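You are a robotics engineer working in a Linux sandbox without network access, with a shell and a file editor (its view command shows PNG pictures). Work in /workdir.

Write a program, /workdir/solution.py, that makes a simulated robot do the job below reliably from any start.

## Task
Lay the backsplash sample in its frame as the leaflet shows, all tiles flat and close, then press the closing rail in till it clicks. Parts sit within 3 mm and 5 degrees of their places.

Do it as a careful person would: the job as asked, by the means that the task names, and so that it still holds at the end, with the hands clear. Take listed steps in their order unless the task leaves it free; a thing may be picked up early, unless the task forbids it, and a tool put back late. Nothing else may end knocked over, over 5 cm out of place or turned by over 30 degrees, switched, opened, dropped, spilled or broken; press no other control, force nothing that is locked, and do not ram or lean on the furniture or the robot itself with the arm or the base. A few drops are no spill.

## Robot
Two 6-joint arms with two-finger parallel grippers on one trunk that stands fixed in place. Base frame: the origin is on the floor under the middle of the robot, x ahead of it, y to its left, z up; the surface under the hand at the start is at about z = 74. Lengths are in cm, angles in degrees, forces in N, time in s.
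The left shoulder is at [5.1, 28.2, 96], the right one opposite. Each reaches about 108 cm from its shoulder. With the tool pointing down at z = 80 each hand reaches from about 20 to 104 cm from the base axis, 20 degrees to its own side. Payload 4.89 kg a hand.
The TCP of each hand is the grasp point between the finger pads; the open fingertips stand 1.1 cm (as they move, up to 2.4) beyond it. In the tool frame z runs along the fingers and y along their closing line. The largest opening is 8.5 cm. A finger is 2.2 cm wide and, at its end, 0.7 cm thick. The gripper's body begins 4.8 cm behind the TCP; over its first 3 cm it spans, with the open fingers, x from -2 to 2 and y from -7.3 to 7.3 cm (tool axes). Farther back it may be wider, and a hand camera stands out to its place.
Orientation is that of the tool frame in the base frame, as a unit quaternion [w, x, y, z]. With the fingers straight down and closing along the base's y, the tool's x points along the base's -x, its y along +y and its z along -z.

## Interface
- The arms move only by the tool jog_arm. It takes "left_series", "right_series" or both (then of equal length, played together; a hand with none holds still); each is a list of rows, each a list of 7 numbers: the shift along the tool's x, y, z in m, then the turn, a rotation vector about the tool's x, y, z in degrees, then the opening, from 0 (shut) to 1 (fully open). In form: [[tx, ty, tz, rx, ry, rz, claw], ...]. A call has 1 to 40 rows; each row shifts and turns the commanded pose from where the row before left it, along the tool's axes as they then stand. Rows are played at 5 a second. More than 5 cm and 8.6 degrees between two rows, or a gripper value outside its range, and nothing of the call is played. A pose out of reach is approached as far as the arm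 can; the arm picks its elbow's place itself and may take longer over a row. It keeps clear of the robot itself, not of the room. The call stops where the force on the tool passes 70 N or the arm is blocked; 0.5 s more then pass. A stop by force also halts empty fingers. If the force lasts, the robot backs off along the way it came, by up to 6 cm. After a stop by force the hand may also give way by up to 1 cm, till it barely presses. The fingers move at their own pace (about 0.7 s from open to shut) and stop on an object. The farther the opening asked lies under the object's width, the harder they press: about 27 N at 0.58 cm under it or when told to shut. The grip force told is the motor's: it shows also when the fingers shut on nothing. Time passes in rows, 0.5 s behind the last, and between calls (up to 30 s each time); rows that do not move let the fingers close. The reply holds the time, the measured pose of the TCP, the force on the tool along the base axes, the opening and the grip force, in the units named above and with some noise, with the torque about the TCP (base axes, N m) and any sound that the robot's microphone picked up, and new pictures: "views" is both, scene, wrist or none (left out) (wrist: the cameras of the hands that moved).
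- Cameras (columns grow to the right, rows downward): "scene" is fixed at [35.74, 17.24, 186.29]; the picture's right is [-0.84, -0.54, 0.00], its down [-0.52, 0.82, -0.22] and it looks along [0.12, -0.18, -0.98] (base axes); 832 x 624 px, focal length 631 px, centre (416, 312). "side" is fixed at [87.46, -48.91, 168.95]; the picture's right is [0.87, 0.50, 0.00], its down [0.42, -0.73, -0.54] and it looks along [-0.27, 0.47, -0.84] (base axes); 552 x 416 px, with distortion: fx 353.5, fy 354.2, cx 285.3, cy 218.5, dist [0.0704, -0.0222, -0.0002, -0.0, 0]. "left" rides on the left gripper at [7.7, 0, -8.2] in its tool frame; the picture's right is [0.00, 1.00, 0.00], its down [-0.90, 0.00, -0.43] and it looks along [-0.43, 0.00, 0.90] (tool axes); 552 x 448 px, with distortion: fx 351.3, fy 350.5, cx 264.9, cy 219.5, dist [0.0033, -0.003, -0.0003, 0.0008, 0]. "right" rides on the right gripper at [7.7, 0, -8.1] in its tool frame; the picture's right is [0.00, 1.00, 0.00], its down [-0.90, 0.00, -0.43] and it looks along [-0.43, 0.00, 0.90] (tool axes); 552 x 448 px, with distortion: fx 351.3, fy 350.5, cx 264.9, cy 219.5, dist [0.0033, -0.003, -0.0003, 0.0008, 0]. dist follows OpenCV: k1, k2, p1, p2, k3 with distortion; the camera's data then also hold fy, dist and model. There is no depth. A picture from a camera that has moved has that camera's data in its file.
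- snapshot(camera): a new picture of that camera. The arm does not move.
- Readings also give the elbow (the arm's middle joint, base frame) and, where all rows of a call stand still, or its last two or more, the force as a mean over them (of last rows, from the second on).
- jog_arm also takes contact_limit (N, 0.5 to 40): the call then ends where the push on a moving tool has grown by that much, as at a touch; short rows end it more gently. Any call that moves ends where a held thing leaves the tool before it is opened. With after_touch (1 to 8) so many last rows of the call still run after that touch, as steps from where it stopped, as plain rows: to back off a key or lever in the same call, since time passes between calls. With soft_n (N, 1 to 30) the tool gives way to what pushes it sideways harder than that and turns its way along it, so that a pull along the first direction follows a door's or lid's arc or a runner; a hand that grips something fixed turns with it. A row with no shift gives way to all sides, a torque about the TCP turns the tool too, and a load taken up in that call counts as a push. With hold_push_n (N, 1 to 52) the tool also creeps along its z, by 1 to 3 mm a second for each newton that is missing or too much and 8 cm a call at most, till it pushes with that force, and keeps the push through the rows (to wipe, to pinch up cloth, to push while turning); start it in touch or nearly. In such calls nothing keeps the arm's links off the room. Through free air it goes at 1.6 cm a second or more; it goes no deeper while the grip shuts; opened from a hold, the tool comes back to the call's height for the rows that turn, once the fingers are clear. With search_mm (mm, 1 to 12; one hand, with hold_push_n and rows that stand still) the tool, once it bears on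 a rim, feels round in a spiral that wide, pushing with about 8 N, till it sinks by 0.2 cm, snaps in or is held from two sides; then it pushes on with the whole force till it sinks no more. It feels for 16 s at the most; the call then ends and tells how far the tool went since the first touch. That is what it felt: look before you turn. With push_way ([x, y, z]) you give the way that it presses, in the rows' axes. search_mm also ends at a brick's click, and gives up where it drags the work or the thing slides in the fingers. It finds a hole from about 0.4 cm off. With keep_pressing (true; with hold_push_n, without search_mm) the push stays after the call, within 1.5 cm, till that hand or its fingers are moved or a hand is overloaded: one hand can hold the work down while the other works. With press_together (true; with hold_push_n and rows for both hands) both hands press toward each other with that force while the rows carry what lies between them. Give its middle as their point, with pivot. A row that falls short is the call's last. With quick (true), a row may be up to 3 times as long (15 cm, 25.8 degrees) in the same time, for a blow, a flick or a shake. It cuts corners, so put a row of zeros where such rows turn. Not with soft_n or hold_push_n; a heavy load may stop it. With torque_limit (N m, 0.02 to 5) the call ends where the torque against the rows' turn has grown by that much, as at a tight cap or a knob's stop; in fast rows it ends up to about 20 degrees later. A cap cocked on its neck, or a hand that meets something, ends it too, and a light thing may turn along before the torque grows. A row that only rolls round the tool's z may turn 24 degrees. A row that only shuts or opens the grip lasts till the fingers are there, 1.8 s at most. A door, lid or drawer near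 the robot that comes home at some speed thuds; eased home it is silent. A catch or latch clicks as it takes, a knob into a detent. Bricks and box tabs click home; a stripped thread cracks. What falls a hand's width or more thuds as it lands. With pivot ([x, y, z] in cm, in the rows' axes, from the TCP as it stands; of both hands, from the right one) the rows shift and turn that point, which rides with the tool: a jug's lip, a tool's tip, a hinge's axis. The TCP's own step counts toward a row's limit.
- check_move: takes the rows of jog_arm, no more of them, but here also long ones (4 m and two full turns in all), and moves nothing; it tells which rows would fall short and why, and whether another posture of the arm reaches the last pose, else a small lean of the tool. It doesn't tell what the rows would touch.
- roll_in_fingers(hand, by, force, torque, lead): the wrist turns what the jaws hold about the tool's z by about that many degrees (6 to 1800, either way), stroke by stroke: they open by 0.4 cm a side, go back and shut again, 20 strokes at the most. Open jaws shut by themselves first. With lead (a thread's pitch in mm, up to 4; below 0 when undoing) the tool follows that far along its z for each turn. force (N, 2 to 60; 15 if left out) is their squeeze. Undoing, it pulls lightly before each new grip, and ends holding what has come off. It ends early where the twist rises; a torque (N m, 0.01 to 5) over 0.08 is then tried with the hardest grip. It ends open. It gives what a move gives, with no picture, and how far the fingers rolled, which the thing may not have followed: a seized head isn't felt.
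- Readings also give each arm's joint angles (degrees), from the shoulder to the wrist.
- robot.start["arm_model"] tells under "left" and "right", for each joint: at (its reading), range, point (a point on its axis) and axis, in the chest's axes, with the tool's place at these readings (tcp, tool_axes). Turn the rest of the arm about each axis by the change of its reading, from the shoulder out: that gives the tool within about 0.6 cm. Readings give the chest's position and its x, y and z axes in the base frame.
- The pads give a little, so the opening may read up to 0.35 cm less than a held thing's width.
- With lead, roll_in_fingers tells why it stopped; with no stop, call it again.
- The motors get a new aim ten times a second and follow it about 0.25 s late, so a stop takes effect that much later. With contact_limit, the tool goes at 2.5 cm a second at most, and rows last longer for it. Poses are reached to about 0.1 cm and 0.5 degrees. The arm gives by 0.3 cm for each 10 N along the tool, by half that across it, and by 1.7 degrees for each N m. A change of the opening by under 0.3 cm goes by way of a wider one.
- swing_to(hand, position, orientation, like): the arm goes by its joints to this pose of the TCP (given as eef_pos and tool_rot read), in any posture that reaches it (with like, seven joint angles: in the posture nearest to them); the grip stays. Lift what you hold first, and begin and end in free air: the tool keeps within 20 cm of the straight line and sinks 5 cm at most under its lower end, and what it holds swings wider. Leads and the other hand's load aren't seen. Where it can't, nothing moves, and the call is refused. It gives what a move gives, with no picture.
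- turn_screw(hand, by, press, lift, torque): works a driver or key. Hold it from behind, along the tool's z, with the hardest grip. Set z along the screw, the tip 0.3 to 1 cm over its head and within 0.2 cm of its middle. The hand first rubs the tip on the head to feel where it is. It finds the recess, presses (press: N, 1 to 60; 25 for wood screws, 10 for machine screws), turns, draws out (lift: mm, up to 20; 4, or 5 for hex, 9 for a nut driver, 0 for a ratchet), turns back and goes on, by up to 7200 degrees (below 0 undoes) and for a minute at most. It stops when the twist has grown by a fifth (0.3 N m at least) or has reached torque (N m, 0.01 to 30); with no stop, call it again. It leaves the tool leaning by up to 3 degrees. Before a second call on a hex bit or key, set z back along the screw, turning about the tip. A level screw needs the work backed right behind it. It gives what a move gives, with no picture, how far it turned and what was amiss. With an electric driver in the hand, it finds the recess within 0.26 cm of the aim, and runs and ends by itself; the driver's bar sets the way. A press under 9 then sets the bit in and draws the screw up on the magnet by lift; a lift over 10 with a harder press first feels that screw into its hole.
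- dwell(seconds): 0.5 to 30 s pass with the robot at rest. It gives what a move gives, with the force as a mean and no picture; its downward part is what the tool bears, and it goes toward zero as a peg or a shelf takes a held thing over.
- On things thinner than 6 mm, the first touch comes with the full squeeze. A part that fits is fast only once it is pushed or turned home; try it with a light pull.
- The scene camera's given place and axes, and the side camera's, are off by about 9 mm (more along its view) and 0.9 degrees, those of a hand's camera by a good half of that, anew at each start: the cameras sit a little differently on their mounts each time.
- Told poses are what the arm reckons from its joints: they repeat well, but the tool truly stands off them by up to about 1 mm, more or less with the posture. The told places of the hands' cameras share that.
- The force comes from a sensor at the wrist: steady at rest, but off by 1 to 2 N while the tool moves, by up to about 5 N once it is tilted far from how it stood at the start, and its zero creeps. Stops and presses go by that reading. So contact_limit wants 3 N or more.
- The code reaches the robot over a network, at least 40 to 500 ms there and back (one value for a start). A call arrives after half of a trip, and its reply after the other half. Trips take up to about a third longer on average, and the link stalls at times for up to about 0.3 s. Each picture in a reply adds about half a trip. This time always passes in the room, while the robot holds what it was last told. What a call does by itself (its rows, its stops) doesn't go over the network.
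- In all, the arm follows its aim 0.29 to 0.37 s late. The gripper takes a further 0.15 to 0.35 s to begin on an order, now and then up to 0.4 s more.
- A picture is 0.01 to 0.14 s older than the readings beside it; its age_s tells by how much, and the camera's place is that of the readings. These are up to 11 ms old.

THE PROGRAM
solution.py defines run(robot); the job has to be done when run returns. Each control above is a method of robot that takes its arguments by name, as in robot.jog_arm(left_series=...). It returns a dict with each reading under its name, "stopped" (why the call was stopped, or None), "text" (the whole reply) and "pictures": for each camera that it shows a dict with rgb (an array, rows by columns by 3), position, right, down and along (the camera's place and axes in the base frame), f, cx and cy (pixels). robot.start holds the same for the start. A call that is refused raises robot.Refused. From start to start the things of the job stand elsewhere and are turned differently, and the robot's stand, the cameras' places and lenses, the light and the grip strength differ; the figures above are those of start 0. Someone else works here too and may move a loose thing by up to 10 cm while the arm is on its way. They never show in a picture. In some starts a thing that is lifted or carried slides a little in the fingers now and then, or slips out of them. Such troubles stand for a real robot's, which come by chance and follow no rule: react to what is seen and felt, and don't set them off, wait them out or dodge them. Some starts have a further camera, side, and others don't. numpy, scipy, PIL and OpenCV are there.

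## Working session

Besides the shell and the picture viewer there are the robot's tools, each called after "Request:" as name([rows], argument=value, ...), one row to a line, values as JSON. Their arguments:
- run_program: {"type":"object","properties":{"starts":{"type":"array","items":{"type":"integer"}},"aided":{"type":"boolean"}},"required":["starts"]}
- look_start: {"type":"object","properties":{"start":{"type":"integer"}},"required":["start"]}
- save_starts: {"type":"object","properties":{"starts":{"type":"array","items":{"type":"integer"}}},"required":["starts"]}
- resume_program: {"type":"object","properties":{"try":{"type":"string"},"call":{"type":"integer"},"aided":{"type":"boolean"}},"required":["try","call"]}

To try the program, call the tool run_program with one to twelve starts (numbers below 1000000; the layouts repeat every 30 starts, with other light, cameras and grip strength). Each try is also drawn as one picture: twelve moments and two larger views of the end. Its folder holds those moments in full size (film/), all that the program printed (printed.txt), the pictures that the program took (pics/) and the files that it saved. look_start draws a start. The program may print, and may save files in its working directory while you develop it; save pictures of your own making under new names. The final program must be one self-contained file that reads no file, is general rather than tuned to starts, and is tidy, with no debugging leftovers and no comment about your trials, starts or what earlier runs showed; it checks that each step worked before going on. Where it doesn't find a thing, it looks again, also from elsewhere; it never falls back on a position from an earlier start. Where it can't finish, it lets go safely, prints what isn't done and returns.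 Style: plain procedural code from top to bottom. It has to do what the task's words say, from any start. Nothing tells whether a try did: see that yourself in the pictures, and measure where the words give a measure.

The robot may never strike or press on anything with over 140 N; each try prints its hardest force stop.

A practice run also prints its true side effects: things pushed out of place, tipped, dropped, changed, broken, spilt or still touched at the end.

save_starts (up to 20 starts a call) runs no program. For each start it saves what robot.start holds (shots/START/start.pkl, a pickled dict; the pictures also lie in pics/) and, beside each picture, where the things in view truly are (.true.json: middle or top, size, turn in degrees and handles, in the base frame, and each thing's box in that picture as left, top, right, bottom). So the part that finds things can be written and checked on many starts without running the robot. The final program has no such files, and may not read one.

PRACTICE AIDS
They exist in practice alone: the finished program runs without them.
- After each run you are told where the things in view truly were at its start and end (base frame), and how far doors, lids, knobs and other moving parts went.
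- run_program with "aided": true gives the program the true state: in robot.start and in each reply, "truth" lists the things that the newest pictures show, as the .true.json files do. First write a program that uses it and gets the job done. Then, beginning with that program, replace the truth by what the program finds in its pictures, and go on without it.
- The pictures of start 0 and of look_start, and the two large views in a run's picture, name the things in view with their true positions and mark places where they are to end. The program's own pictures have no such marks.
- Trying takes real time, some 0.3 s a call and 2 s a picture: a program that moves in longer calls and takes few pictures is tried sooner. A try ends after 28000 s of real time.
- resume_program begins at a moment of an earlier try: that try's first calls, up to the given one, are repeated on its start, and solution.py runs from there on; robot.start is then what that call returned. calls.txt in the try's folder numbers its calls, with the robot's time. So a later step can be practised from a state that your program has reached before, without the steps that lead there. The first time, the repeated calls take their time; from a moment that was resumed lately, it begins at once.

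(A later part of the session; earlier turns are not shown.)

```bash
cd /workdir && ls && wc -l src/* && cat src/a_geometry.py src/b_vision.py
```

```text
build.sh
cal.pkl
cl.py
dev_tail.py
devlib.py
exp.py
feat.pkl
geo.py
leaf.py
main.py
ov.py
pics
runs
shots
show.py
solution.py
src
src_v1
start0
sv.py
t1.py
t10.py
t11.py
t12.py
t13.py
t14.py
t15.py
t16.py
t17.py
t2.py
t3.py
t4.py
t5.py
t6.py
t7.py
t8.py
t9.py
tr.py
truth.py
x22.npy
  107 src/a_geometry.py
  359 src/b_vision.py
  149 src/c_arms.py
  123 src/d_finding.py
  258 src/e_tiles.py
   27 src/f_rail.py
   20 src/g_run.py
 1043 total
"""Lay the backsplash sample in its frame and press the closing rail in.

Lengths are in cm, angles in degrees, forces in N. A pose is a 4x4 matrix. The frame's own axes are u (to the
right as the leaflet draws it) and v (toward the label). A part's own origin is the middle of its underside.
"""
from types import SimpleNamespace

import cv2
import numpy as np
from scipy import ndimage
from scipy.spatial.transform import Rotation

HANDS = ("left", "right")
TABLE = 74.0

# The frame: board, header, two side walls and label, each a box given by its low and its high corner.
FLOOR, WALL_TOP, FIELD = 1.38, 2.7, 10.03
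FRAME = np.array([[(-12, -12.9, 0), (12, 12.9, FLOOR)],
                  [(-12, FIELD, FLOOR), (12, 12.9, WALL_TOP)],
                  [(-12, -FIELD, FLOOR), (-FIELD, FIELD, WALL_TOP)],
                  [(FIELD, -FIELD, FLOOR), (12, FIELD, WALL_TOP)],
                  [(-7.56, 10.68, FLOOR), (7.56, 12.36, WALL_TOP)]])

SIZE = {"stone": (9.98, 4.98, 1.2), "square": (4.98, 4.98, 1.2), "black": (12.98, 1.63, 1.2),
        "copper": (12.98, 1.63, 1.2), "amber": (6.98, 1.63, 1.2), "slate": (6.98, 1.63, 1.2),
        "pearl": (6.98, 1.63, 1.2), "rail": (24, 2.8, 1.5)}

# Weights on log red, green and blue that make a part stand out brighter than the blue table and its shadows.
LIGHT, WARM, DARK, BROWN = (1.2, 0, -0.2), (0.8, 0, -0.7), (0, 0, -1.0), (1.8, -1.5, 0)
TINT = {"stone": LIGHT, "square": LIGHT, "slate": LIGHT, "pearl": LIGHT,
        "amber": WARM, "copper": WARM, "rail": WARM, "black": DARK}

# Each kind's log red over the table's, log red - green and log blue - red; and the edge score of a clear find.
COLOUR = {"stone": (0.66, 0.05, -0.2), "square": (0.7, 0.05, -0.2), "black": (-0.7, 0, 0.05),
          "copper": (0.2, 0.46, -0.72), "amber": (0.6, 0.24, -0.96), "slate": (0.4, -0.08, 0.15),
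          "pearl": (0.86, -0.07, 0.12), "rail": (0.26, 0.16, -0.28)}
CLEAREST = {"stone": 0.9, "square": 0.9, "black": 0.7, "copper": 0.75, "amber": 0.85, "slate": 0.7, "pearl": 0.85,
            "rail": 0.5}
RAIL_FOOT = 1.6


# ---------------------------------------------------------------- poses

def make_pose(position=(0, 0, 0), turn=(0, 0, 0)):
    pose = np.eye(4)
    pose[:3, :3] = Rotation.from_rotvec(turn, degrees=True).as_matrix()
    pose[:3, 3] = position
    return pose


def flat_pose(x, y, z, yaw):
    return make_pose((x, y, z), (0, 0, yaw))


def moved(pose, step):
    """The pose after a shift (step[:3]) and a turn (step[3:]) along its own axes."""
    return pose @ make_pose(step[:3], step[3:])


def shifted(pose, shift):
    """The pose after a shift along the base axes."""
    return make_pose(shift) @ pose


def step_between(a, b):
    local = np.linalg.inv(a) @ b
    return np.r_[local[:3, 3], Rotation.from_matrix(local[:3, :3]).as_rotvec(degrees=True)]


def apply(pose, points):
    return np.asarray(points, float) @ pose[:3, :3].T + pose[:3, 3]


def yaw_of(pose):
    return np.degrees(np.arctan2(-pose[0, 1], pose[1, 1]))


def wrap(angle, period=360):
    return (angle + period / 2) % period - period / 2


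def tool_down(position, yaw, lean=0):
    """Fingers down. At yaw 0 the camera is on the robot's side; lean swings the fingertips away from it."""
    return flat_pose(*position, yaw) @ make_pose(turn=(0, 180 - lean, 0))


def tip_depth(opening):
    """How far the fingertips stand beyond the TCP."""
    return np.interp(opening, (0, 2.5, 3.85, 5.1, 5.9, 7.25, 8.5), (2.38, 2.37, 2.24, 2.04, 1.87, 1.52, 1.08))


def body_of(kind):
    length, width, height = SIZE[kind]
    return np.array([[(-length / 2, -width / 2, 0), (length / 2, width / 2, height)]])


def corners(box):
    return np.array([(x, y, z) for x in box[:, 0] for y in box[:, 1] for z in box[:, 2]])


def distance_to(points, pose, box):
    """Level distance from points to a box's footprint; below zero inside it."""
    local = apply(np.linalg.inv(pose), points)[..., :2]
    out = np.maximum(box[0, :2] - local, local - box[1, :2])
    return np.linalg.norm(np.maximum(out, 0), axis=-1) + np.minimum(out.max(-1), 0)


# ---------------------------------------------------------------- pictures

def tool_pose(reading, hand):
    w, x, y, z = reading[hand + "_tool_rot"]
    return make_pose(reading[hand + "_eef_pos"], Rotation.from_quat((x, y, z, w)).as_rotvec(degrees=True))


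def told_mount(reading, hand):
    picture = reading["pictures"][hand]
    axes = Rotation.from_matrix(np.array([picture[k] for k in ("right", "down", "along")]).T)
    return np.linalg.inv(tool_pose(reading, hand)) @ make_pose(picture["position"], axes.as_rotvec(degrees=True))


def make_view(reading, hand, mounts):
    """A hand camera's picture with all that is needed to measure in it. mounts is shared and refined later."""
    picture = reading["pictures"][hand]
    log = np.log(cv2.GaussianBlur(np.asarray(picture["rgb"], np.float32), (0, 0), 0.7) + 12)
    return {"hand": hand, "mounts": mounts, "tool": tool_pose(reading, hand), "opening": reading[hand + "_width"],
            "log": log, "focal": (picture["f"], picture.get("fy", picture["f"])),
            "centre": (picture["cx"], picture["cy"]), "dist": picture.get("dist", np.zeros(5))}


def camera_of(view):
    return view["tool"] @ view["mounts"][view["hand"]]


def project(view, points, camera=None):
    camera = camera_of(view) if camera is None else camera
    local = (points - camera[:3, 3]) @ camera[:3, :3]
    ray = np.clip(local[..., :2] / np.maximum(local[..., 2:], 0.5), -2, 2)
    a, b = ray[..., 0], ray[..., 1]
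    k1, k2, p1, p2, k3 = view["dist"]
    r = a * a + b * b
    gain = 1 + r * (k1 + r * (k2 + r * k3))
    bent = np.stack([a * gain + 2 * p1 * a * b + p2 * (r + 2 * a * a),
                     b * gain + 2 * p2 * a * b + p1 * (r + 2 * b * b)], -1)
    return bent * view["focal"] + view["centre"]


def sample(image, pixels):
    pixels = np.asarray(pixels, np.float32)
    sheet = pixels.reshape(-1, pixels.shape[-2], 2)
    return cv2.remap(image, sheet, None, cv2.INTER_LINEAR).reshape(pixels.shape[:-1] + image.shape[2:])


def unhidden(view, margin=5):
    """1 where the picture shows the scene, 0 on the hand's own fingers and along the border."""
    half, tip = view["opening"] / 2, tip_depth(view["opening"])
    mask = np.zeros(view["log"].shape[:2], np.float32)
    mask[4:-4, 4:-4] = 1
    for side in (-1, 1):
        for box in ([(-1.1, half, tip - 3.8), (1.1, half + 0.7, tip)],
                    [(-0.8, half, tip - 3.5), (0.8, half + 1.4, tip - 0.7)],
                    [(-1.4, half, tip - 6.0), (1.4, half + 2.0, tip - 3.5)],
                    [(-1.4, half, tip - 6.5), (1.4, half + 4.5, tip - 4.0)]):
            outline = project(view, apply(view["tool"], corners(np.array(box)) * (1, side, 1)))
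            outline = cv2.convexHull(np.round(outline).astype(np.int32))
            cv2.fillConvexPoly(mask, outline, 0)
            cv2.polylines(mask, [outline], True, 0, 2 * margin)
    return mask


# ---------------------------------------------------------------- fitting boxes to the edges in pictures

def make_shape(boxes, tint=None, tops=False, margin=5):
    """What to look for: the boxes' outline, or the rims of their tops; brighter in tint than their surroundings,
    or with any contrast; and no nearer to the fingers than margin px."""
    return SimpleNamespace(boxes=boxes, tint=tint, tops=tops, margin=margin)


FRAME_OUTLINE = make_shape(FRAME[:4], BROWN, margin=25)
FRAME_RIMS = make_shape(FRAME, tops=True, margin=8)


def blocked(eye, points, boxes):
    """Which points a box hides from the eye (all in the boxes' axes)."""
    way = points - eye + 1e-9
    hits = (boxes[:, :, None] + np.array([0.02, -0.02])[:, None, None] - eye) / way
    enter, leave = hits.min(1).max(-1), hits.max(1).min(-1)
    return ((enter < leave) & (enter < 1) & (leave > 0)).any(0)


def outline_points(view, shape, pose, others=(), spacing=7):
    """Points on a shape's visible edges: their place, outward normal in the picture, and edge number."""
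    eye = camera_of(view)[:3, 3]
    local_eye = apply(np.linalg.inv(pose), eye)
    points, alongs, outs, numbers = [], [], [], []
    for index, box in enumerate(shape.boxes):
        facing = np.array([local_eye < box[0], local_eye > box[1]])
        for axis in range(3):
            a, b = (axis + 1) % 3, (axis + 2) % 3
            for i, j in ((0, 0), (0, 1), (1, 0), (1, 1)):
                on_top = (a, i) == (2, 1) or (b, j) == (2, 1)
                if not (on_top if shape.tops else facing[i, a] != facing[j, b]):
                    continue
                ends = box.copy()
                ends[:, a], ends[:, b] = box[i, a], box[j, b]
                count = int(np.linalg.norm(np.diff(project(view, apply(pose, ends)), axis=0)) / spacing)
                share = (np.arange(1, count) / max(count, 1))[:, None]
                points += list(ends[0] + share * (ends[1] - ends[0]))
                alongs += [np.eye(3)[axis]] * len(share)
                out = np.eye(3)[a] * (2 * i - 1) + np.eye(3)[b] * (2 * j - 1)
                outs += [out * (1, 1, not shape.tops)] * len(share)
                numbers += [12 * index + 4 * axis + 2 * i + j] * len(share)
    if not points:
        return np.zeros((0, 3)), np.zeros((0, 2)), np.zeros(0, int)
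    points, numbers = np.array(points), np.array(numbers)
    world = apply(pose, points)
    pixels = project(view, world)
    along = project(view, apply(pose, points + 0.01 * np.array(alongs))) - pixels
    out = project(view, apply(pose, points + 0.01 * np.array(outs))) - pixels
    normals = along[:, ::-1] * (1, -1) / (np.linalg.norm(along, axis=1, keepdims=True) + 1e-12)
    normals *= np.sign((normals * out).sum(1, keepdims=True))
    seen = (sample(unhidden(view, shape.margin), pixels) > 0.99) & ~blocked(local_eye, points, shape.boxes)
    for other_boxes, other_pose in others:
        into = np.linalg.inv(other_pose)
        seen &= ~blocked(apply(into, eye), apply(into, world), other_boxes)
    return points[seen], normals[seen], numbers[seen]


def edge_profiles(view, pixels, normals, reach, tint):
    """Edge strength from -reach to reach px along each normal, in steps of half a pixel."""
    across = np.arange(-2 * reach - 2, 2 * reach + 3) / 2
    spots = pixels[:, None] + across[:, None] * normals[:, None]
    along = normals[:, None, ::-1] * (1, -1)
    colours = np.mean([sample(view["log"], spots + k * along) for k in range(-3, 4)], 0)
    fall = (colours[:, :-4] - colours[:, 4:]) / 2
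    strength = np.linalg.norm(fall, axis=2) / 1.5 if tint is None else np.maximum(fall @ tint, 0)
    return strength * sample(unhidden(view, 1), spots[:, 2:-2])


def nearest_edges(profiles, reach):
    """The offset of the best edge in each profile, and its strength (0 where there is none)."""
    offsets = np.arange(-2 * reach + 1, 2 * reach) / 2
    before, here, after = profiles[:, :-2], profiles[:, 1:-1], profiles[:, 2:]
    peaks = here * ((here >= before) & (here > after) & (here > 0.02))
    best = np.arange(len(here)), np.argmax(peaks * np.exp(-(offsets / reach) ** 2), 1)
    bend = np.minimum(before[best] - 2 * here[best] + after[best], -1e-6)
    return offsets[best[1]] + np.clip((before[best] - after[best]) / bend / 4, -0.25, 0.25), peaks[best]


def search_pose(views, shape, pose, steps, others=()):
    """Of the poses that the given steps lead to, the one whose outline lies on the most edges."""
    score = np.zeros(len(steps))
    for view in views:
        points, normals, _ = outline_points(view, shape, pose, others, spacing=10)
        if not len(points):
            continue
        pixels = project(view, apply(pose, points))
        rates = [((project(view, apply(moved(pose, 0.01 * e), points)) - pixels) * normals).sum(1) * 100
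                 for e in np.eye(6)]
        offsets = steps @ np.array(rates)
        reach = int(np.abs(offsets).max()) + 2
        profiles = edge_profiles(view, pixels, normals, reach, shape.tint)
        profiles = ndimage.gaussian_filter1d(profiles / (profiles + 0.08), 2, axis=1)
        score += profiles[np.arange(len(points)), np.round(2 * (offsets + reach)).astype(int)].sum(1)
    return moved(pose, steps[np.argmax(score)])


def step_grid(*spans):
    """All steps on a grid; each span is (axis, limit, pitch)."""
    values = [np.zeros(1)] * 6
    for axis, limit, pitch in spans:
        values[axis] = np.arange(-round(limit / pitch), round(limit / pitch) + 1) * pitch
    return np.stack(np.meshgrid(*values), -1).reshape(-1, 6)


def solve(marks, pose, slack, step, scale):
    """The step of the pose (first six) and of the camera mount (last six) that lays points on their marks."""
    def misfit(x):
        there = moved(pose, x[:6])
        return np.concatenate([((project(view, apply(there, points), moved(camera_of(view), x[6:])) - found)
                                * normals).sum(1) for view, points, found, normals, _ in marks])

    free = np.flatnonzero(slack)
    weight = np.concatenate([mark[4] for mark in marks])
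    step = step.copy()
    for _ in range(4):
        error = misfit(step)
        rates = np.array([(misfit(step + 1e-3 * np.eye(12)[k]) - error) * 1e3 for k in free])
        weighted = rates * weight / (1 + (error / scale) ** 2)
        prior = 1 / slack[free] ** 2
        step[free] -= np.linalg.solve(weighted @ rates.T + np.diag(prior), weighted @ error + prior * step[free])
    return step, misfit(step)


def fit_pose(views, shape, pose, slack, reaches=(5, 3, 2, 2), others=()):
    """Refine a pose on the pictures' edges. slack tells how far each of its six axes may be off; with six more
    values the camera's mount is refined too. Returns the pose and, for each edge, how much of it was found."""
    slack = np.r_[slack, np.zeros(12 - len(slack))]
    step, support = np.zeros(12), {}
    for reach in reaches:
        now = moved(pose, step[:6])
        marks, numbers = [], []
        for view in views:
            points, normals, number = outline_points(view, shape, now, others)
            if len(points):
                pixels = project(view, apply(now, points))
                profiles = edge_profiles(view, pixels, normals, reach + 1, shape.tint)
                offsets, strength = nearest_edges(profiles, reach + 1)
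                marks.append((view, points, pixels + offsets[:, None] * normals, normals, strength / (strength + 0.06)))
                numbers.append(number)
        if not marks:
            return pose, {}
        step, error = solve(marks, pose, slack, step, max(0.6, reach / 4))
        if slack[6:].any():
            mounts, hand = views[0]["mounts"], views[0]["hand"]
            mounts[hand], step[6:] = moved(mounts[hand], step[6:]), 0
        good = (np.abs(error) < 1.3) & (np.concatenate([mark[4] for mark in marks]) > 0.3)
        numbers = np.concatenate(numbers)
        support = {k: (good[numbers == k].sum(), (numbers == k).sum()) for k in np.unique(numbers)}
    return moved(pose, step[:6]), support


def share_found(support, edges=None):
    counts = np.array([(0, 0)] + [count for edge, count in support.items() if edges is None or edge in edges])
    return counts[:, 0].sum() / max(counts[:, 1].sum(), 4)


# ---------------------------------------------------------------- finding things on the table

def table_grid(low, high, pitch):
    return np.stack(np.meshgrid(np.arange(low[0], high[0], pitch), np.arange(low[1], high[1], pitch),
                                indexing="ij"), -1)


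def from_above(view, grid, z, margin=5):
    """The picture laid onto the level plane at height z, and how much each cell of it can be trusted."""
    points = np.concatenate([grid, np.full(grid.shape[:2] + (1,), z)], -1)
    pixels = project(view, points)
    ray = camera_of(view)[:3, 3] - points
    sharpness = (ray[..., 2] / (ray ** 2).sum(-1) * 46) ** 2 * (ray[..., 2] > 0.5 * np.linalg.norm(ray, axis=-1))
    return sample(view["log"], pixels), ((sample(unhidden(view, margin), pixels) > 0.99) * sharpness).astype("f")


def frame_guesses(views, grid):
    """Likely poses of the frame: where its U of brown walls matches best, in each quarter turn."""
    pitch = grid[1, 0, 0] - grid[0, 0, 0]
    total, trust = 0, 1e-3
    for view in views:
        colours, weight = from_above(view, grid, TABLE + WALL_TOP, 25)
        total, trust = total + weight * np.clip(colours[..., 0] - colours[..., 1], -0.2, 0.35), trust + weight
    redness = total / trust
    seen = (trust > 0.01).astype("f")
    around = cv2.GaussianBlur(redness * seen, (0, 0), 3 / pitch) / (cv2.GaussianBlur(seen, (0, 0), 3 / pitch) + 1e-3)
    redness = (np.clip(redness - around, -0.12, 0.12) * seen).astype("f")
    patch = table_grid((-20, -20), (20.01, 20.01), pitch)
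    patch = np.concatenate([patch, np.zeros(patch.shape[:2] + (1,))], -1)
    found = []
    for yaw in range(0, 360, 4):
        gap = np.min([distance_to(patch, flat_pose(0, 0, 0, yaw), box) for box in FRAME[1:4]], 0)
        wall, beside = gap < 0.1, (gap > 0.6) & (gap < 2.5)
        match = cv2.filter2D(redness, -1, (wall / wall.sum() - beside / beside.sum()).astype("f"),
                             borderType=cv2.BORDER_CONSTANT)
        found.append((match.max(), yaw, grid[np.unravel_index(match.argmax(), match.shape)]))
    guesses = []
    for match, yaw, place in sorted(found, key=lambda item: -item[0]):
        if all(abs(wrap(yaw - yaw_of(pose))) > 45 for pose in guesses):
            guesses.append(flat_pose(*place, TABLE, yaw))
    return guesses[:4]


def fit_frame_roughly(view, pose, others=()):
    """The frame in one picture from a camera whose mount may still be off."""
    steps = step_grid((0, 2.4, 0.15), (1, 2.4, 0.15), (2, 1.0, 0.5), (5, 4, 1))
    pose = search_pose([view], FRAME_OUTLINE, pose, steps, others)
    return fit_pose([view], FRAME_OUTLINE, pose, (1, 1, 1, 0.5, 0.5, 2), (8, 6, 4, 3), others)


def label_contrast(view, pose):
    """How much whiter the header is in its middle than at its ends, as a list that is empty where it is hidden."""
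    blues = []
    for spots in (np.linspace(-5, 5, 15), np.outer((-1, 1), (9.8, 10.3, 10.8, 11.3)).ravel()):
        pixels = project(view, apply(pose, [(u, 11.5, WALL_TOP) for u in spots]))
        blues.append(sample(view["log"], pixels)[sample(unhidden(view, 15), pixels) > 0.99, 2])
    return [np.percentile(blues[0], 70) - np.median(blues[1])] if min(map(len, blues)) > 2 else []


def frame_evidence(views, pose):
    """How many of the frame's edges the pictures show, weighted by how plainly the label is at the header."""
    edges, contrasts = 0, []
    for view in views:
        seen, support = fit_frame_roughly(view, pose)
        edges += sum(good for good, _ in support.values())
        contrasts += label_contrast(view, seen)
    return edges * (1 + np.clip(np.median(contrasts or [0]), 0, 0.7))


def calibrate(views, far_views, pose):
    """Refine a hand camera's mount from pictures of the frame taken with the hand turned different ways."""
    marks = []
    points = np.vstack([corners(box) for box in FRAME[:2]])
    for view in views:
        seen, support = fit_frame_roughly(view, pose)
        for normal in np.eye(2):
            marks.append((view, points, project(view, apply(seen, points)), np.tile(normal, (len(points), 1)),
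                          np.full(len(points), share_found(support) ** 4)))
    slack = np.array([2, 2, 0, 0, 0, 3, 0.6, 0.6, 0.6, 0.4, 0.4, 0.4])
    step, _ = solve(marks, pose, slack, np.zeros(12), 10)
    mounts, hand = views[0]["mounts"], views[0]["hand"]
    mounts[hand] = moved(mounts[hand], step[6:])
    pose, _ = fit_pose(views, FRAME_OUTLINE, moved(pose, step[:6]), slack, (8, 5, 4, 3))
    return fit_pose(views + far_views, FRAME_RIMS, pose, slack / 2, (4, 3, 2, 2))


def edge_maps(views, grid, heights):
    """For each picture: the colour gradients at a part's foot and at its top, their trust, and the way to the eye."""
    pitch = grid[1, 0, 0] - grid[0, 0, 0]
    maps = []
    for view in views:
        (foot, weight), (top, top_weight) = (from_above(view, grid, z) for z in heights)
        weight = cv2.erode(np.minimum(weight, top_weight), np.ones((5, 5)))
        slopes = [np.stack(np.gradient(cv2.GaussianBlur(colours, (0, 0), 0.18 / pitch), pitch, axis=(0, 1)), -1)
                  for colours in (foot, top)]
        maps.append((slopes[0], slopes[1], weight, (camera_of(view)[:2, 3] - grid).astype("f")))
    return maps


def outline_guesses(views, grid, kinds, foot=TABLE, count=12):
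    """For each kind, the places where four edges of its size and contrast close a rectangle: (score, pose)."""
    pitch = grid[1, 0, 0] - grid[0, 0, 0]
    maps = edge_maps(views, grid, (foot, foot + SIZE[kinds[0]][2]))
    trust = sum(weight for _, _, weight, _ in maps) + 0.02
    tints = sorted({TINT[kind] for kind in kinds})
    maps = [[np.einsum("xyck,tc->xytk", slope, np.float32(tints)) * (weight / trust)[..., None, None]
             for slope in (low, high)] + [eye] for low, high, weight, eye in maps]
    side = int(np.hypot(*grid.shape[:2])) + 2
    best = {kind: np.zeros(grid.shape[:2] + (2,), "f") for kind in kinds}
    for yaw in range(0, 180, 3):
        turn = cv2.getRotationMatrix2D(((grid.shape[1] - 1) / 2, (grid.shape[0] - 1) / 2), -yaw, 1)
        turn[:, 2] += (side - grid.shape[1]) / 2, (side - grid.shape[0]) / 2
        falls = []
        for angle in np.radians(yaw + np.array([0, 90, 180, 270])):
            normal = np.float32([np.cos(angle), np.sin(angle)])
            slope = sum(np.where((eye @ normal > 0)[..., None, None], low, high) for low, high, eye in maps)
            fall = -(slope[..., 0] * normal[0] + slope[..., 1] * normal[1])
            falls.append(cv2.warpAffine(np.tanh(fall / 0.7), turn, (side, side)).reshape(side, side, -1))
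        for kind in kinds:
            length, width = np.array(SIZE[kind][:2]) / pitch
            sides = []
            for k, fall in enumerate(falls):
                span, away = (width, length / 2) if k % 2 == 0 else (length, width / 2)
                box = (int(span * 0.85) | 1, 1)[::1 if k % 2 == 0 else -1]
                shift = np.float32([(1, 0, away * (0, 1, 0, -1)[k]), (0, 1, away * (1, 0, -1, 0)[k])])
                line = cv2.blur(fall[..., tints.index(TINT[kind])], box)
                sides.append(cv2.warpAffine(line, shift, (side, side), flags=cv2.INTER_LINEAR | cv2.WARP_INVERSE_MAP))
            score = cv2.warpAffine(0.6 * np.mean(sides, 0) + 0.4 * np.min(sides, 0), turn, grid.shape[1::-1],
                                   flags=cv2.INTER_LINEAR | cv2.WARP_INVERSE_MAP)
            better = score > best[kind][..., 0]
            best[kind][better] = np.stack([score[better], np.full(better.sum(), yaw)], -1)
    guesses = {}
    for kind, table in best.items():
        peaks = (table[..., 0] == ndimage.maximum_filter(table[..., 0], int(2.5 / pitch))) & (table[..., 0] > 0.2)
        order = np.argsort(-table[peaks][:, 0])[:count]
        guesses[kind] = [(score, flat_pose(*place, foot, yaw))
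                         for (score, yaw), place in zip(table[peaks][order], grid[peaks][order])]
    return guesses
```

```bash
cd /workdir && cat src/c_arms.py src/d_finding.py
```

```text
# ---------------------------------------------------------------- moving the arms

ARM_BASE, ARM_OFFSET, WRIST_LINK, HAND_LENGTH = (6, 42, 96), 13.4, 10.0, 24.2
ARM_NEAREST, ARM_FARTHEST, ROLL_LIMIT = 15, 80.6, 170
FULL_OPENING = 8.5
HAND_HULL = np.array([(x, y, z) for x, y, z in [(0, 3, 2), (2, 7.3, -4.8), (-2, 7.3, -4.8), (10.5, 3, -8),
                                                (-4, 3, -12), (5, 4, -20), (-5, 4, -20)] for y in (y, -y)])
TALLEST = 28
MAP_LOW, MAP_HIGH = (24, -60), (108, 60)


def side_of(hand):
    return 1 if hand == "left" else -1


def posture(hand, pose):
    """For a tool pose: the distance from shoulder to wrist, the arm's azimuth and the roll of the wrist."""
    side = side_of(hand)
    wrist = pose[:3, 3] - HAND_LENGTH * pose[:3, 2] - np.multiply(ARM_BASE, (1, side, 1))
    azimuth = np.arctan2(wrist[1], wrist[0]) + side * np.arcsin(min(ARM_OFFSET / np.hypot(*wrist[:2]), 1))
    normal = np.array([-np.sin(azimuth), np.cos(azimuth), 0])
    link = np.cross(pose[:3, 2], normal)
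    link /= np.linalg.norm(link)
    stretch = np.linalg.norm(wrist + side * ARM_OFFSET * normal - WRIST_LINK * link)
    return stretch, np.degrees(azimuth), np.degrees(np.arctan2(-link @ pose[:3, 1], -link @ pose[:3, 0]))


def reachable(hand, *poses):
    return all(ARM_NEAREST < stretch < ARM_FARTHEST and abs(roll) < ROLL_LIMIT
               for stretch, _, roll in (posture(hand, pose) for pose in poses))


def line(hand, start, goal, pace):
    """Poses on the straight way to goal, a row apart, turning the way round that the wrist allows."""
    turn = wrap(yaw_of(goal) - yaw_of(start))
    turn += 360 * round((sum(posture(hand, goal)[1:]) - sum(posture(hand, start)[1:]) - turn) / 360)
    tilt = step_between(flat_pose(0, 0, 0, turn) @ start, goal)[3:]
    way = goal[:3, 3] - start[:3, 3]
    count = int(max(np.linalg.norm(way) / pace, (abs(turn) + np.linalg.norm(tilt)) / 8)) + 1
    poses = []
    for share in np.arange(1, count + 1) / count:
        poses.append(flat_pose(0, 0, 0, share * turn) @ start @ make_pose(turn=share * tilt))
        poses[-1][:3, 3] = start[:3, 3] + share * way
    return poses


def play(job, hand, poses, opening=None, **options):
    """Lead a hand through poses, one row each. Returns why it was stopped, or None."""
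    if opening is not None:
        job.claw[hand] = float(np.clip(opening / FULL_OPENING, 0, 1))
    for first in range(0, len(poses), 40):
        part = [job.aim[hand]] + poses[first:first + 40]
        rows = [(step_between(a, b) / (100, 100, 100, 1, 1, 1)).tolist() + [job.claw[hand]]
                for a, b in zip(part, part[1:])]
        job.reading = job.robot.jog_arm(**{hand + "_series": rows}, views="none", **options)
        stopped, here, way = job.reading["stopped"], where(job, hand), (part[-1] - part[0])[:3, 3]
        job.aim[hand] = part[-1]
        if stopped and "row's line" in stopped:
            job.aim[hand] = shifted(part[-1], way * ((here - part[-1])[:3, 3] @ way) / max(way @ way, 1e-9))
        elif stopped or np.linalg.norm((here - part[-1])[:3, 3]) > 0.6:
            job.aim[hand], stopped = here, stopped or "fell short"
        if stopped:
            return stopped
    return None


def where(job, hand):
    return tool_pose(job.reading, hand)


def move(job, hand, goal, pace=2.0, opening=None):
    return play(job, hand, line(hand, job.aim[hand], goal, pace), opening)


def feel(job, hand, goal, limit=4.0, pace=0.15, creep=0.0):
    """Go to goal but stop at a touch. The last creep cm go very slowly."""
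    way = goal[:3, 3] - job.aim[hand][:3, 3]
    slow = shifted(goal, -way * min(creep / (np.linalg.norm(way) + 1e-9), 1))
    poses = line(hand, job.aim[hand], slow, pace) + (line(hand, slow, goal, 0.04) if creep else [])
    return play(job, hand, poses, contact_limit=limit)


def set_fingers(job, hand, opening):
    play(job, hand, [job.aim[hand]] * 4, opening)
    return job.reading[hand + "_width"]


def rise(job, hand, height, pace=1.5):
    return move(job, hand, shifted(job.aim[hand], (0, 0, height)), pace)


def look(job, hand):
    job.reading = job.robot.jog_arm(**{hand + "_series": [[0] * 6 + [job.claw[hand]]]}, views="wrist")
    return make_view(job.reading, hand, job.mounts)


def crowding(job, poses):
    """How far the hand in these poses reaches over places where the table has not been seen clear."""
    if job.room is None:
        return 0.0
    points = np.vstack([apply(pose, HAND_HULL) for pose in poses])
    room = ndimage.map_coordinates(job.room, (points[:, :2] - MAP_LOW).T, order=1, mode="nearest")
    return float((np.clip(2 - room, 0, 12) ** 2 * (points[:, 2] < TABLE + TALLEST)).sum())


def travel(job, hand, goal, opening=None, pace=4.0):
    """Go to goal through free air: straight if that is clear, else by the least crowded detour."""
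    start = job.aim[hand]
    best = line(hand, start, goal, pace)
    if crowding(job, best) > crowding(job, [start, goal]) + 10:
        ways = [best]
        for x in (40, 52, 64, 76):
            for y in np.linspace(start[1, 3], goal[1, 3], 3):
                for end in (start, goal):
                    via = shifted(end, (x - end[0, 3], y - end[1, 3], 0))
                    if reachable(hand, via):
                        ways.append(line(hand, start, via, pace) + line(hand, via, goal, pace))
        best = min(ways, key=lambda way: crowding(job, way) + len(way))
    stopped = play(job, hand, best, opening)
    if stopped and "left the tool" not in stopped:
        print("The", hand, "hand was stopped on its way:", stopped)
    return stopped


def look_at(job, hand, point, distance, swing=0):
    """A picture with point in its clear part, from about that far, the hand turned by swing if it can."""
    options = []
    for turn in range(-180, 180, 45):
        for lean in (0, 15, -15, 30):
            tool = tool_down((0, 0, 0), yaw_of(job.aim[hand]) + turn, lean)
            tool = shifted(tool, point - apply(tool, (7.7 - 0.25 * distance, 0, distance - 8.2)))
            if reachable(hand, tool):
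                options.append((crowding(job, [tool]) + abs(lean) + abs(wrap(turn - swing)) / 3, tool))
    if options:
        travel(job, hand, min(options, key=lambda option: option[0])[1], None if job.held else FULL_OPENING)
    return look(job, hand)


def park(job, hand):
    goal = tool_down((42, 46 * side_of(hand), TABLE + 36), 0)
    if np.linalg.norm(goal - job.aim[hand]) > 1:
        travel(job, hand, goal, FULL_OPENING)


def take_turn(job, hand):
    """Get the other hand out of the way."""
    park(job, HANDS[hand == "left"])


# ---------------------------------------------------------------- looking round

SURVEY = (((46, 20), -12), ((66, 40), -8), ((74, 20), 0))


def survey(job, spots=SURVEY):
    """Pictures of the whole table from high up, by each hand on its side."""
    views = []
    for hand in HANDS:
        take_turn(job, hand)
        for (x, y), lean in spots:
            travel(job, hand, tool_down((x, y * side_of(hand), TABLE + 38), 0, lean), FULL_OPENING)
            views.append(look(job, hand))
    return views


def edges_found(views, pose, others=()):
    return sum(good for view in views for good, _ in fit_frame_roughly(view, pose, others)[1].values())


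def find_frame(views):
    guesses = frame_guesses(views, table_grid(MAP_LOW, MAP_HIGH, 0.5))
    return max(guesses, key=lambda pose: edges_found(views, pose))


def calibrate_hand(job, hand, far_views):
    take_turn(job, hand)
    views = []
    for yaw, height, back in ((0, 26, 4), (90, 17, 1), (0, 17, 6), (-90, 17, 1)):
        yaw *= side_of(hand)
        goal = moved(tool_down(job.frame[:3, 3] + (0, 0, height), yaw), (back, 0, 0, 0, 0, 0))
        travel(job, hand, goal, FULL_OPENING)
        views.append(look(job, hand))
    pose, support = calibrate(views, job.frame)
    views += [view for view in far_views if view["hand"] == hand]
    slack = (0.5, 0.5, 0, 0, 0, 1, 0.3, 0.3, 0.3, 0.3, 0.3, 0.3)
    job.frame, _ = fit_pose(views, FRAME, pose, slack, (5, 4, 3, 2, 2), margin=8)
    return share_found(support) > 0.6


def bare_table(views, grid):
    """The cells that some picture shows as bare table: blue, or grey where a shadow falls."""
    bare = np.zeros(grid.shape[:2], bool)
    for view in views:
        colours, weight = from_above(view, grid, TABLE)
        red, blueness = colours[..., 0], colours[..., 2] - colours[..., 0]
        seen = weight > 0
        if seen.any():
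            typical = seen & (blueness >= np.percentile(blueness[seen], 70))
            blueness = blueness / max(np.median(blueness[typical]), 0.2)
            shaded = (red < np.median(red[typical]) + 0.2) & (blueness > -0.15)
            bare |= ndimage.binary_opening(seen & (shaded | (blueness > 0.5)), iterations=1)
    return bare


def map_room(job, views):
    """For each square cm, the distance to the nearest place where something tall may stand."""
    grid = table_grid(MAP_LOW, MAP_HIGH, 1.0)
    points = np.concatenate([grid, np.full(grid.shape[:2] + (1,), TABLE)], -1)
    clear = bare_table(views, grid)
    for boxes, pose in obstacles(job):
        clear |= distance_to(points, pose, boxes[0]) < 2.5
    clear = ~ndimage.binary_opening(~ndimage.binary_opening(clear, iterations=2, border_value=1), iterations=1)
    job.room = ndimage.distance_transform_edt(clear) - ndimage.distance_transform_edt(~clear)


def colour_of(views, kind, pose):
    """A part's red brightness over its surroundings, its hue (red - green, blue - red), and how blotchy it is."""
    length, width, height = SIZE[kind]
    along, across = np.linspace(-1, 1, 9), np.linspace(-1, 1, 3)
    top = apply(pose, [(x * (length / 2 - 0.6), y * (width / 2 - 0.5), height) for x in along for y in across])
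    found = []
    for view in views:
        mask, inside, around = unhidden(view), project(view, top), project(view, ring_round(kind, pose))
        inside, around = (pixels[sample(mask, pixels) > 0.99] for pixels in (inside, around))
        if len(inside) > 15 and len(around) > 8:
            colours = sample(view["log"], inside)
            red, green, blue = np.median(colours, 0)
            found.append((red - np.median(sample(view["log"], around)[:, 0]), red - green, blue - red,
                          colours[:, 0].std()))
    return np.median(found, 0) if found else np.full(4, 9.0)


def ring_round(kind, pose):
    x, y = SIZE[kind][0] / 2, SIZE[kind][1] / 2
    return apply(pose, [(a * x, b * (y + 1.8), 0) for a in np.linspace(-1, 1, 8) for b in (-1, 1)]
                 + [(a * (x + 1.8), b * y, 0) for a in (-1, 1) for b in (-1, 0, 1)])


def colour_misfit(kind, colour):
    off = np.abs(colour - (*COLOUR[kind], 0)) - (0.12, 0.07, 0.15, 0.12)
    return np.maximum(off, 0) @ (0.7, 2.0, 1.2, 1.0)


def find_parts(job, views, wanted):
    """Where the wanted kinds of parts lie on the table, as far as the pictures show them."""
    grid = table_grid(MAP_LOW, MAP_HIGH, 0.25)
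    bare = bare_table(views, table_grid(MAP_LOW, MAP_HIGH, 1.0)).astype("f")
    guesses = {}
    for kinds, foot in ((set(wanted) - {"rail"}, TABLE), (set(wanted) & {"rail"}, TABLE + RAIL_FOOT)):
        if kinds:
            guesses.update(outline_guesses(views, grid, sorted(kinds), foot))
    rated = []
    for kind in guesses:
        for score, pose in guesses[kind]:
            colour = colour_of(views, kind, pose)
            around = ndimage.map_coordinates(bare, (ring_round(kind, pose)[:, :2] - MAP_LOW).T, order=0).mean()
            score = score / CLEAREST[kind] - colour_misfit(kind, colour) - 0.8 * max(0.7 - around, 0)
            rated.append(SimpleNamespace(kind=kind, pose=pose, score=score, brightness=colour[0]))
    parts = []
    for part in sorted(rated, key=lambda part: -part.score):
        spine = apply(part.pose, [(x * SIZE[part.kind][0], 0, 0) for x in (-0.3, 0, 0.3)])
        taken = [(FRAME[0], job.frame)] + [(body_of(other.kind)[0], other.pose) for other in parts]
        missing = wanted.count(part.kind) > sum(other.kind == part.kind for other in parts)
        if missing and part.score > 0.5 and all(distance_to(spine, pose, box).min() > 0.3 for box, pose in taken):
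            parts.append(part)
    greys = sorted((part for part in parts if part.kind in ("slate", "pearl")), key=lambda part: part.brightness)
    if len(greys) == 2:
        greys[0].kind, greys[1].kind = "slate", "pearl"
    note("parts", *["%s(%.0f,%.0f)%.2f" % (p.kind, *p.pose[:2, 3], p.score) for p in parts], rated=rated, parts=parts, views=[v.get('call') for v in views], frame=job.frame)
    return parts
```

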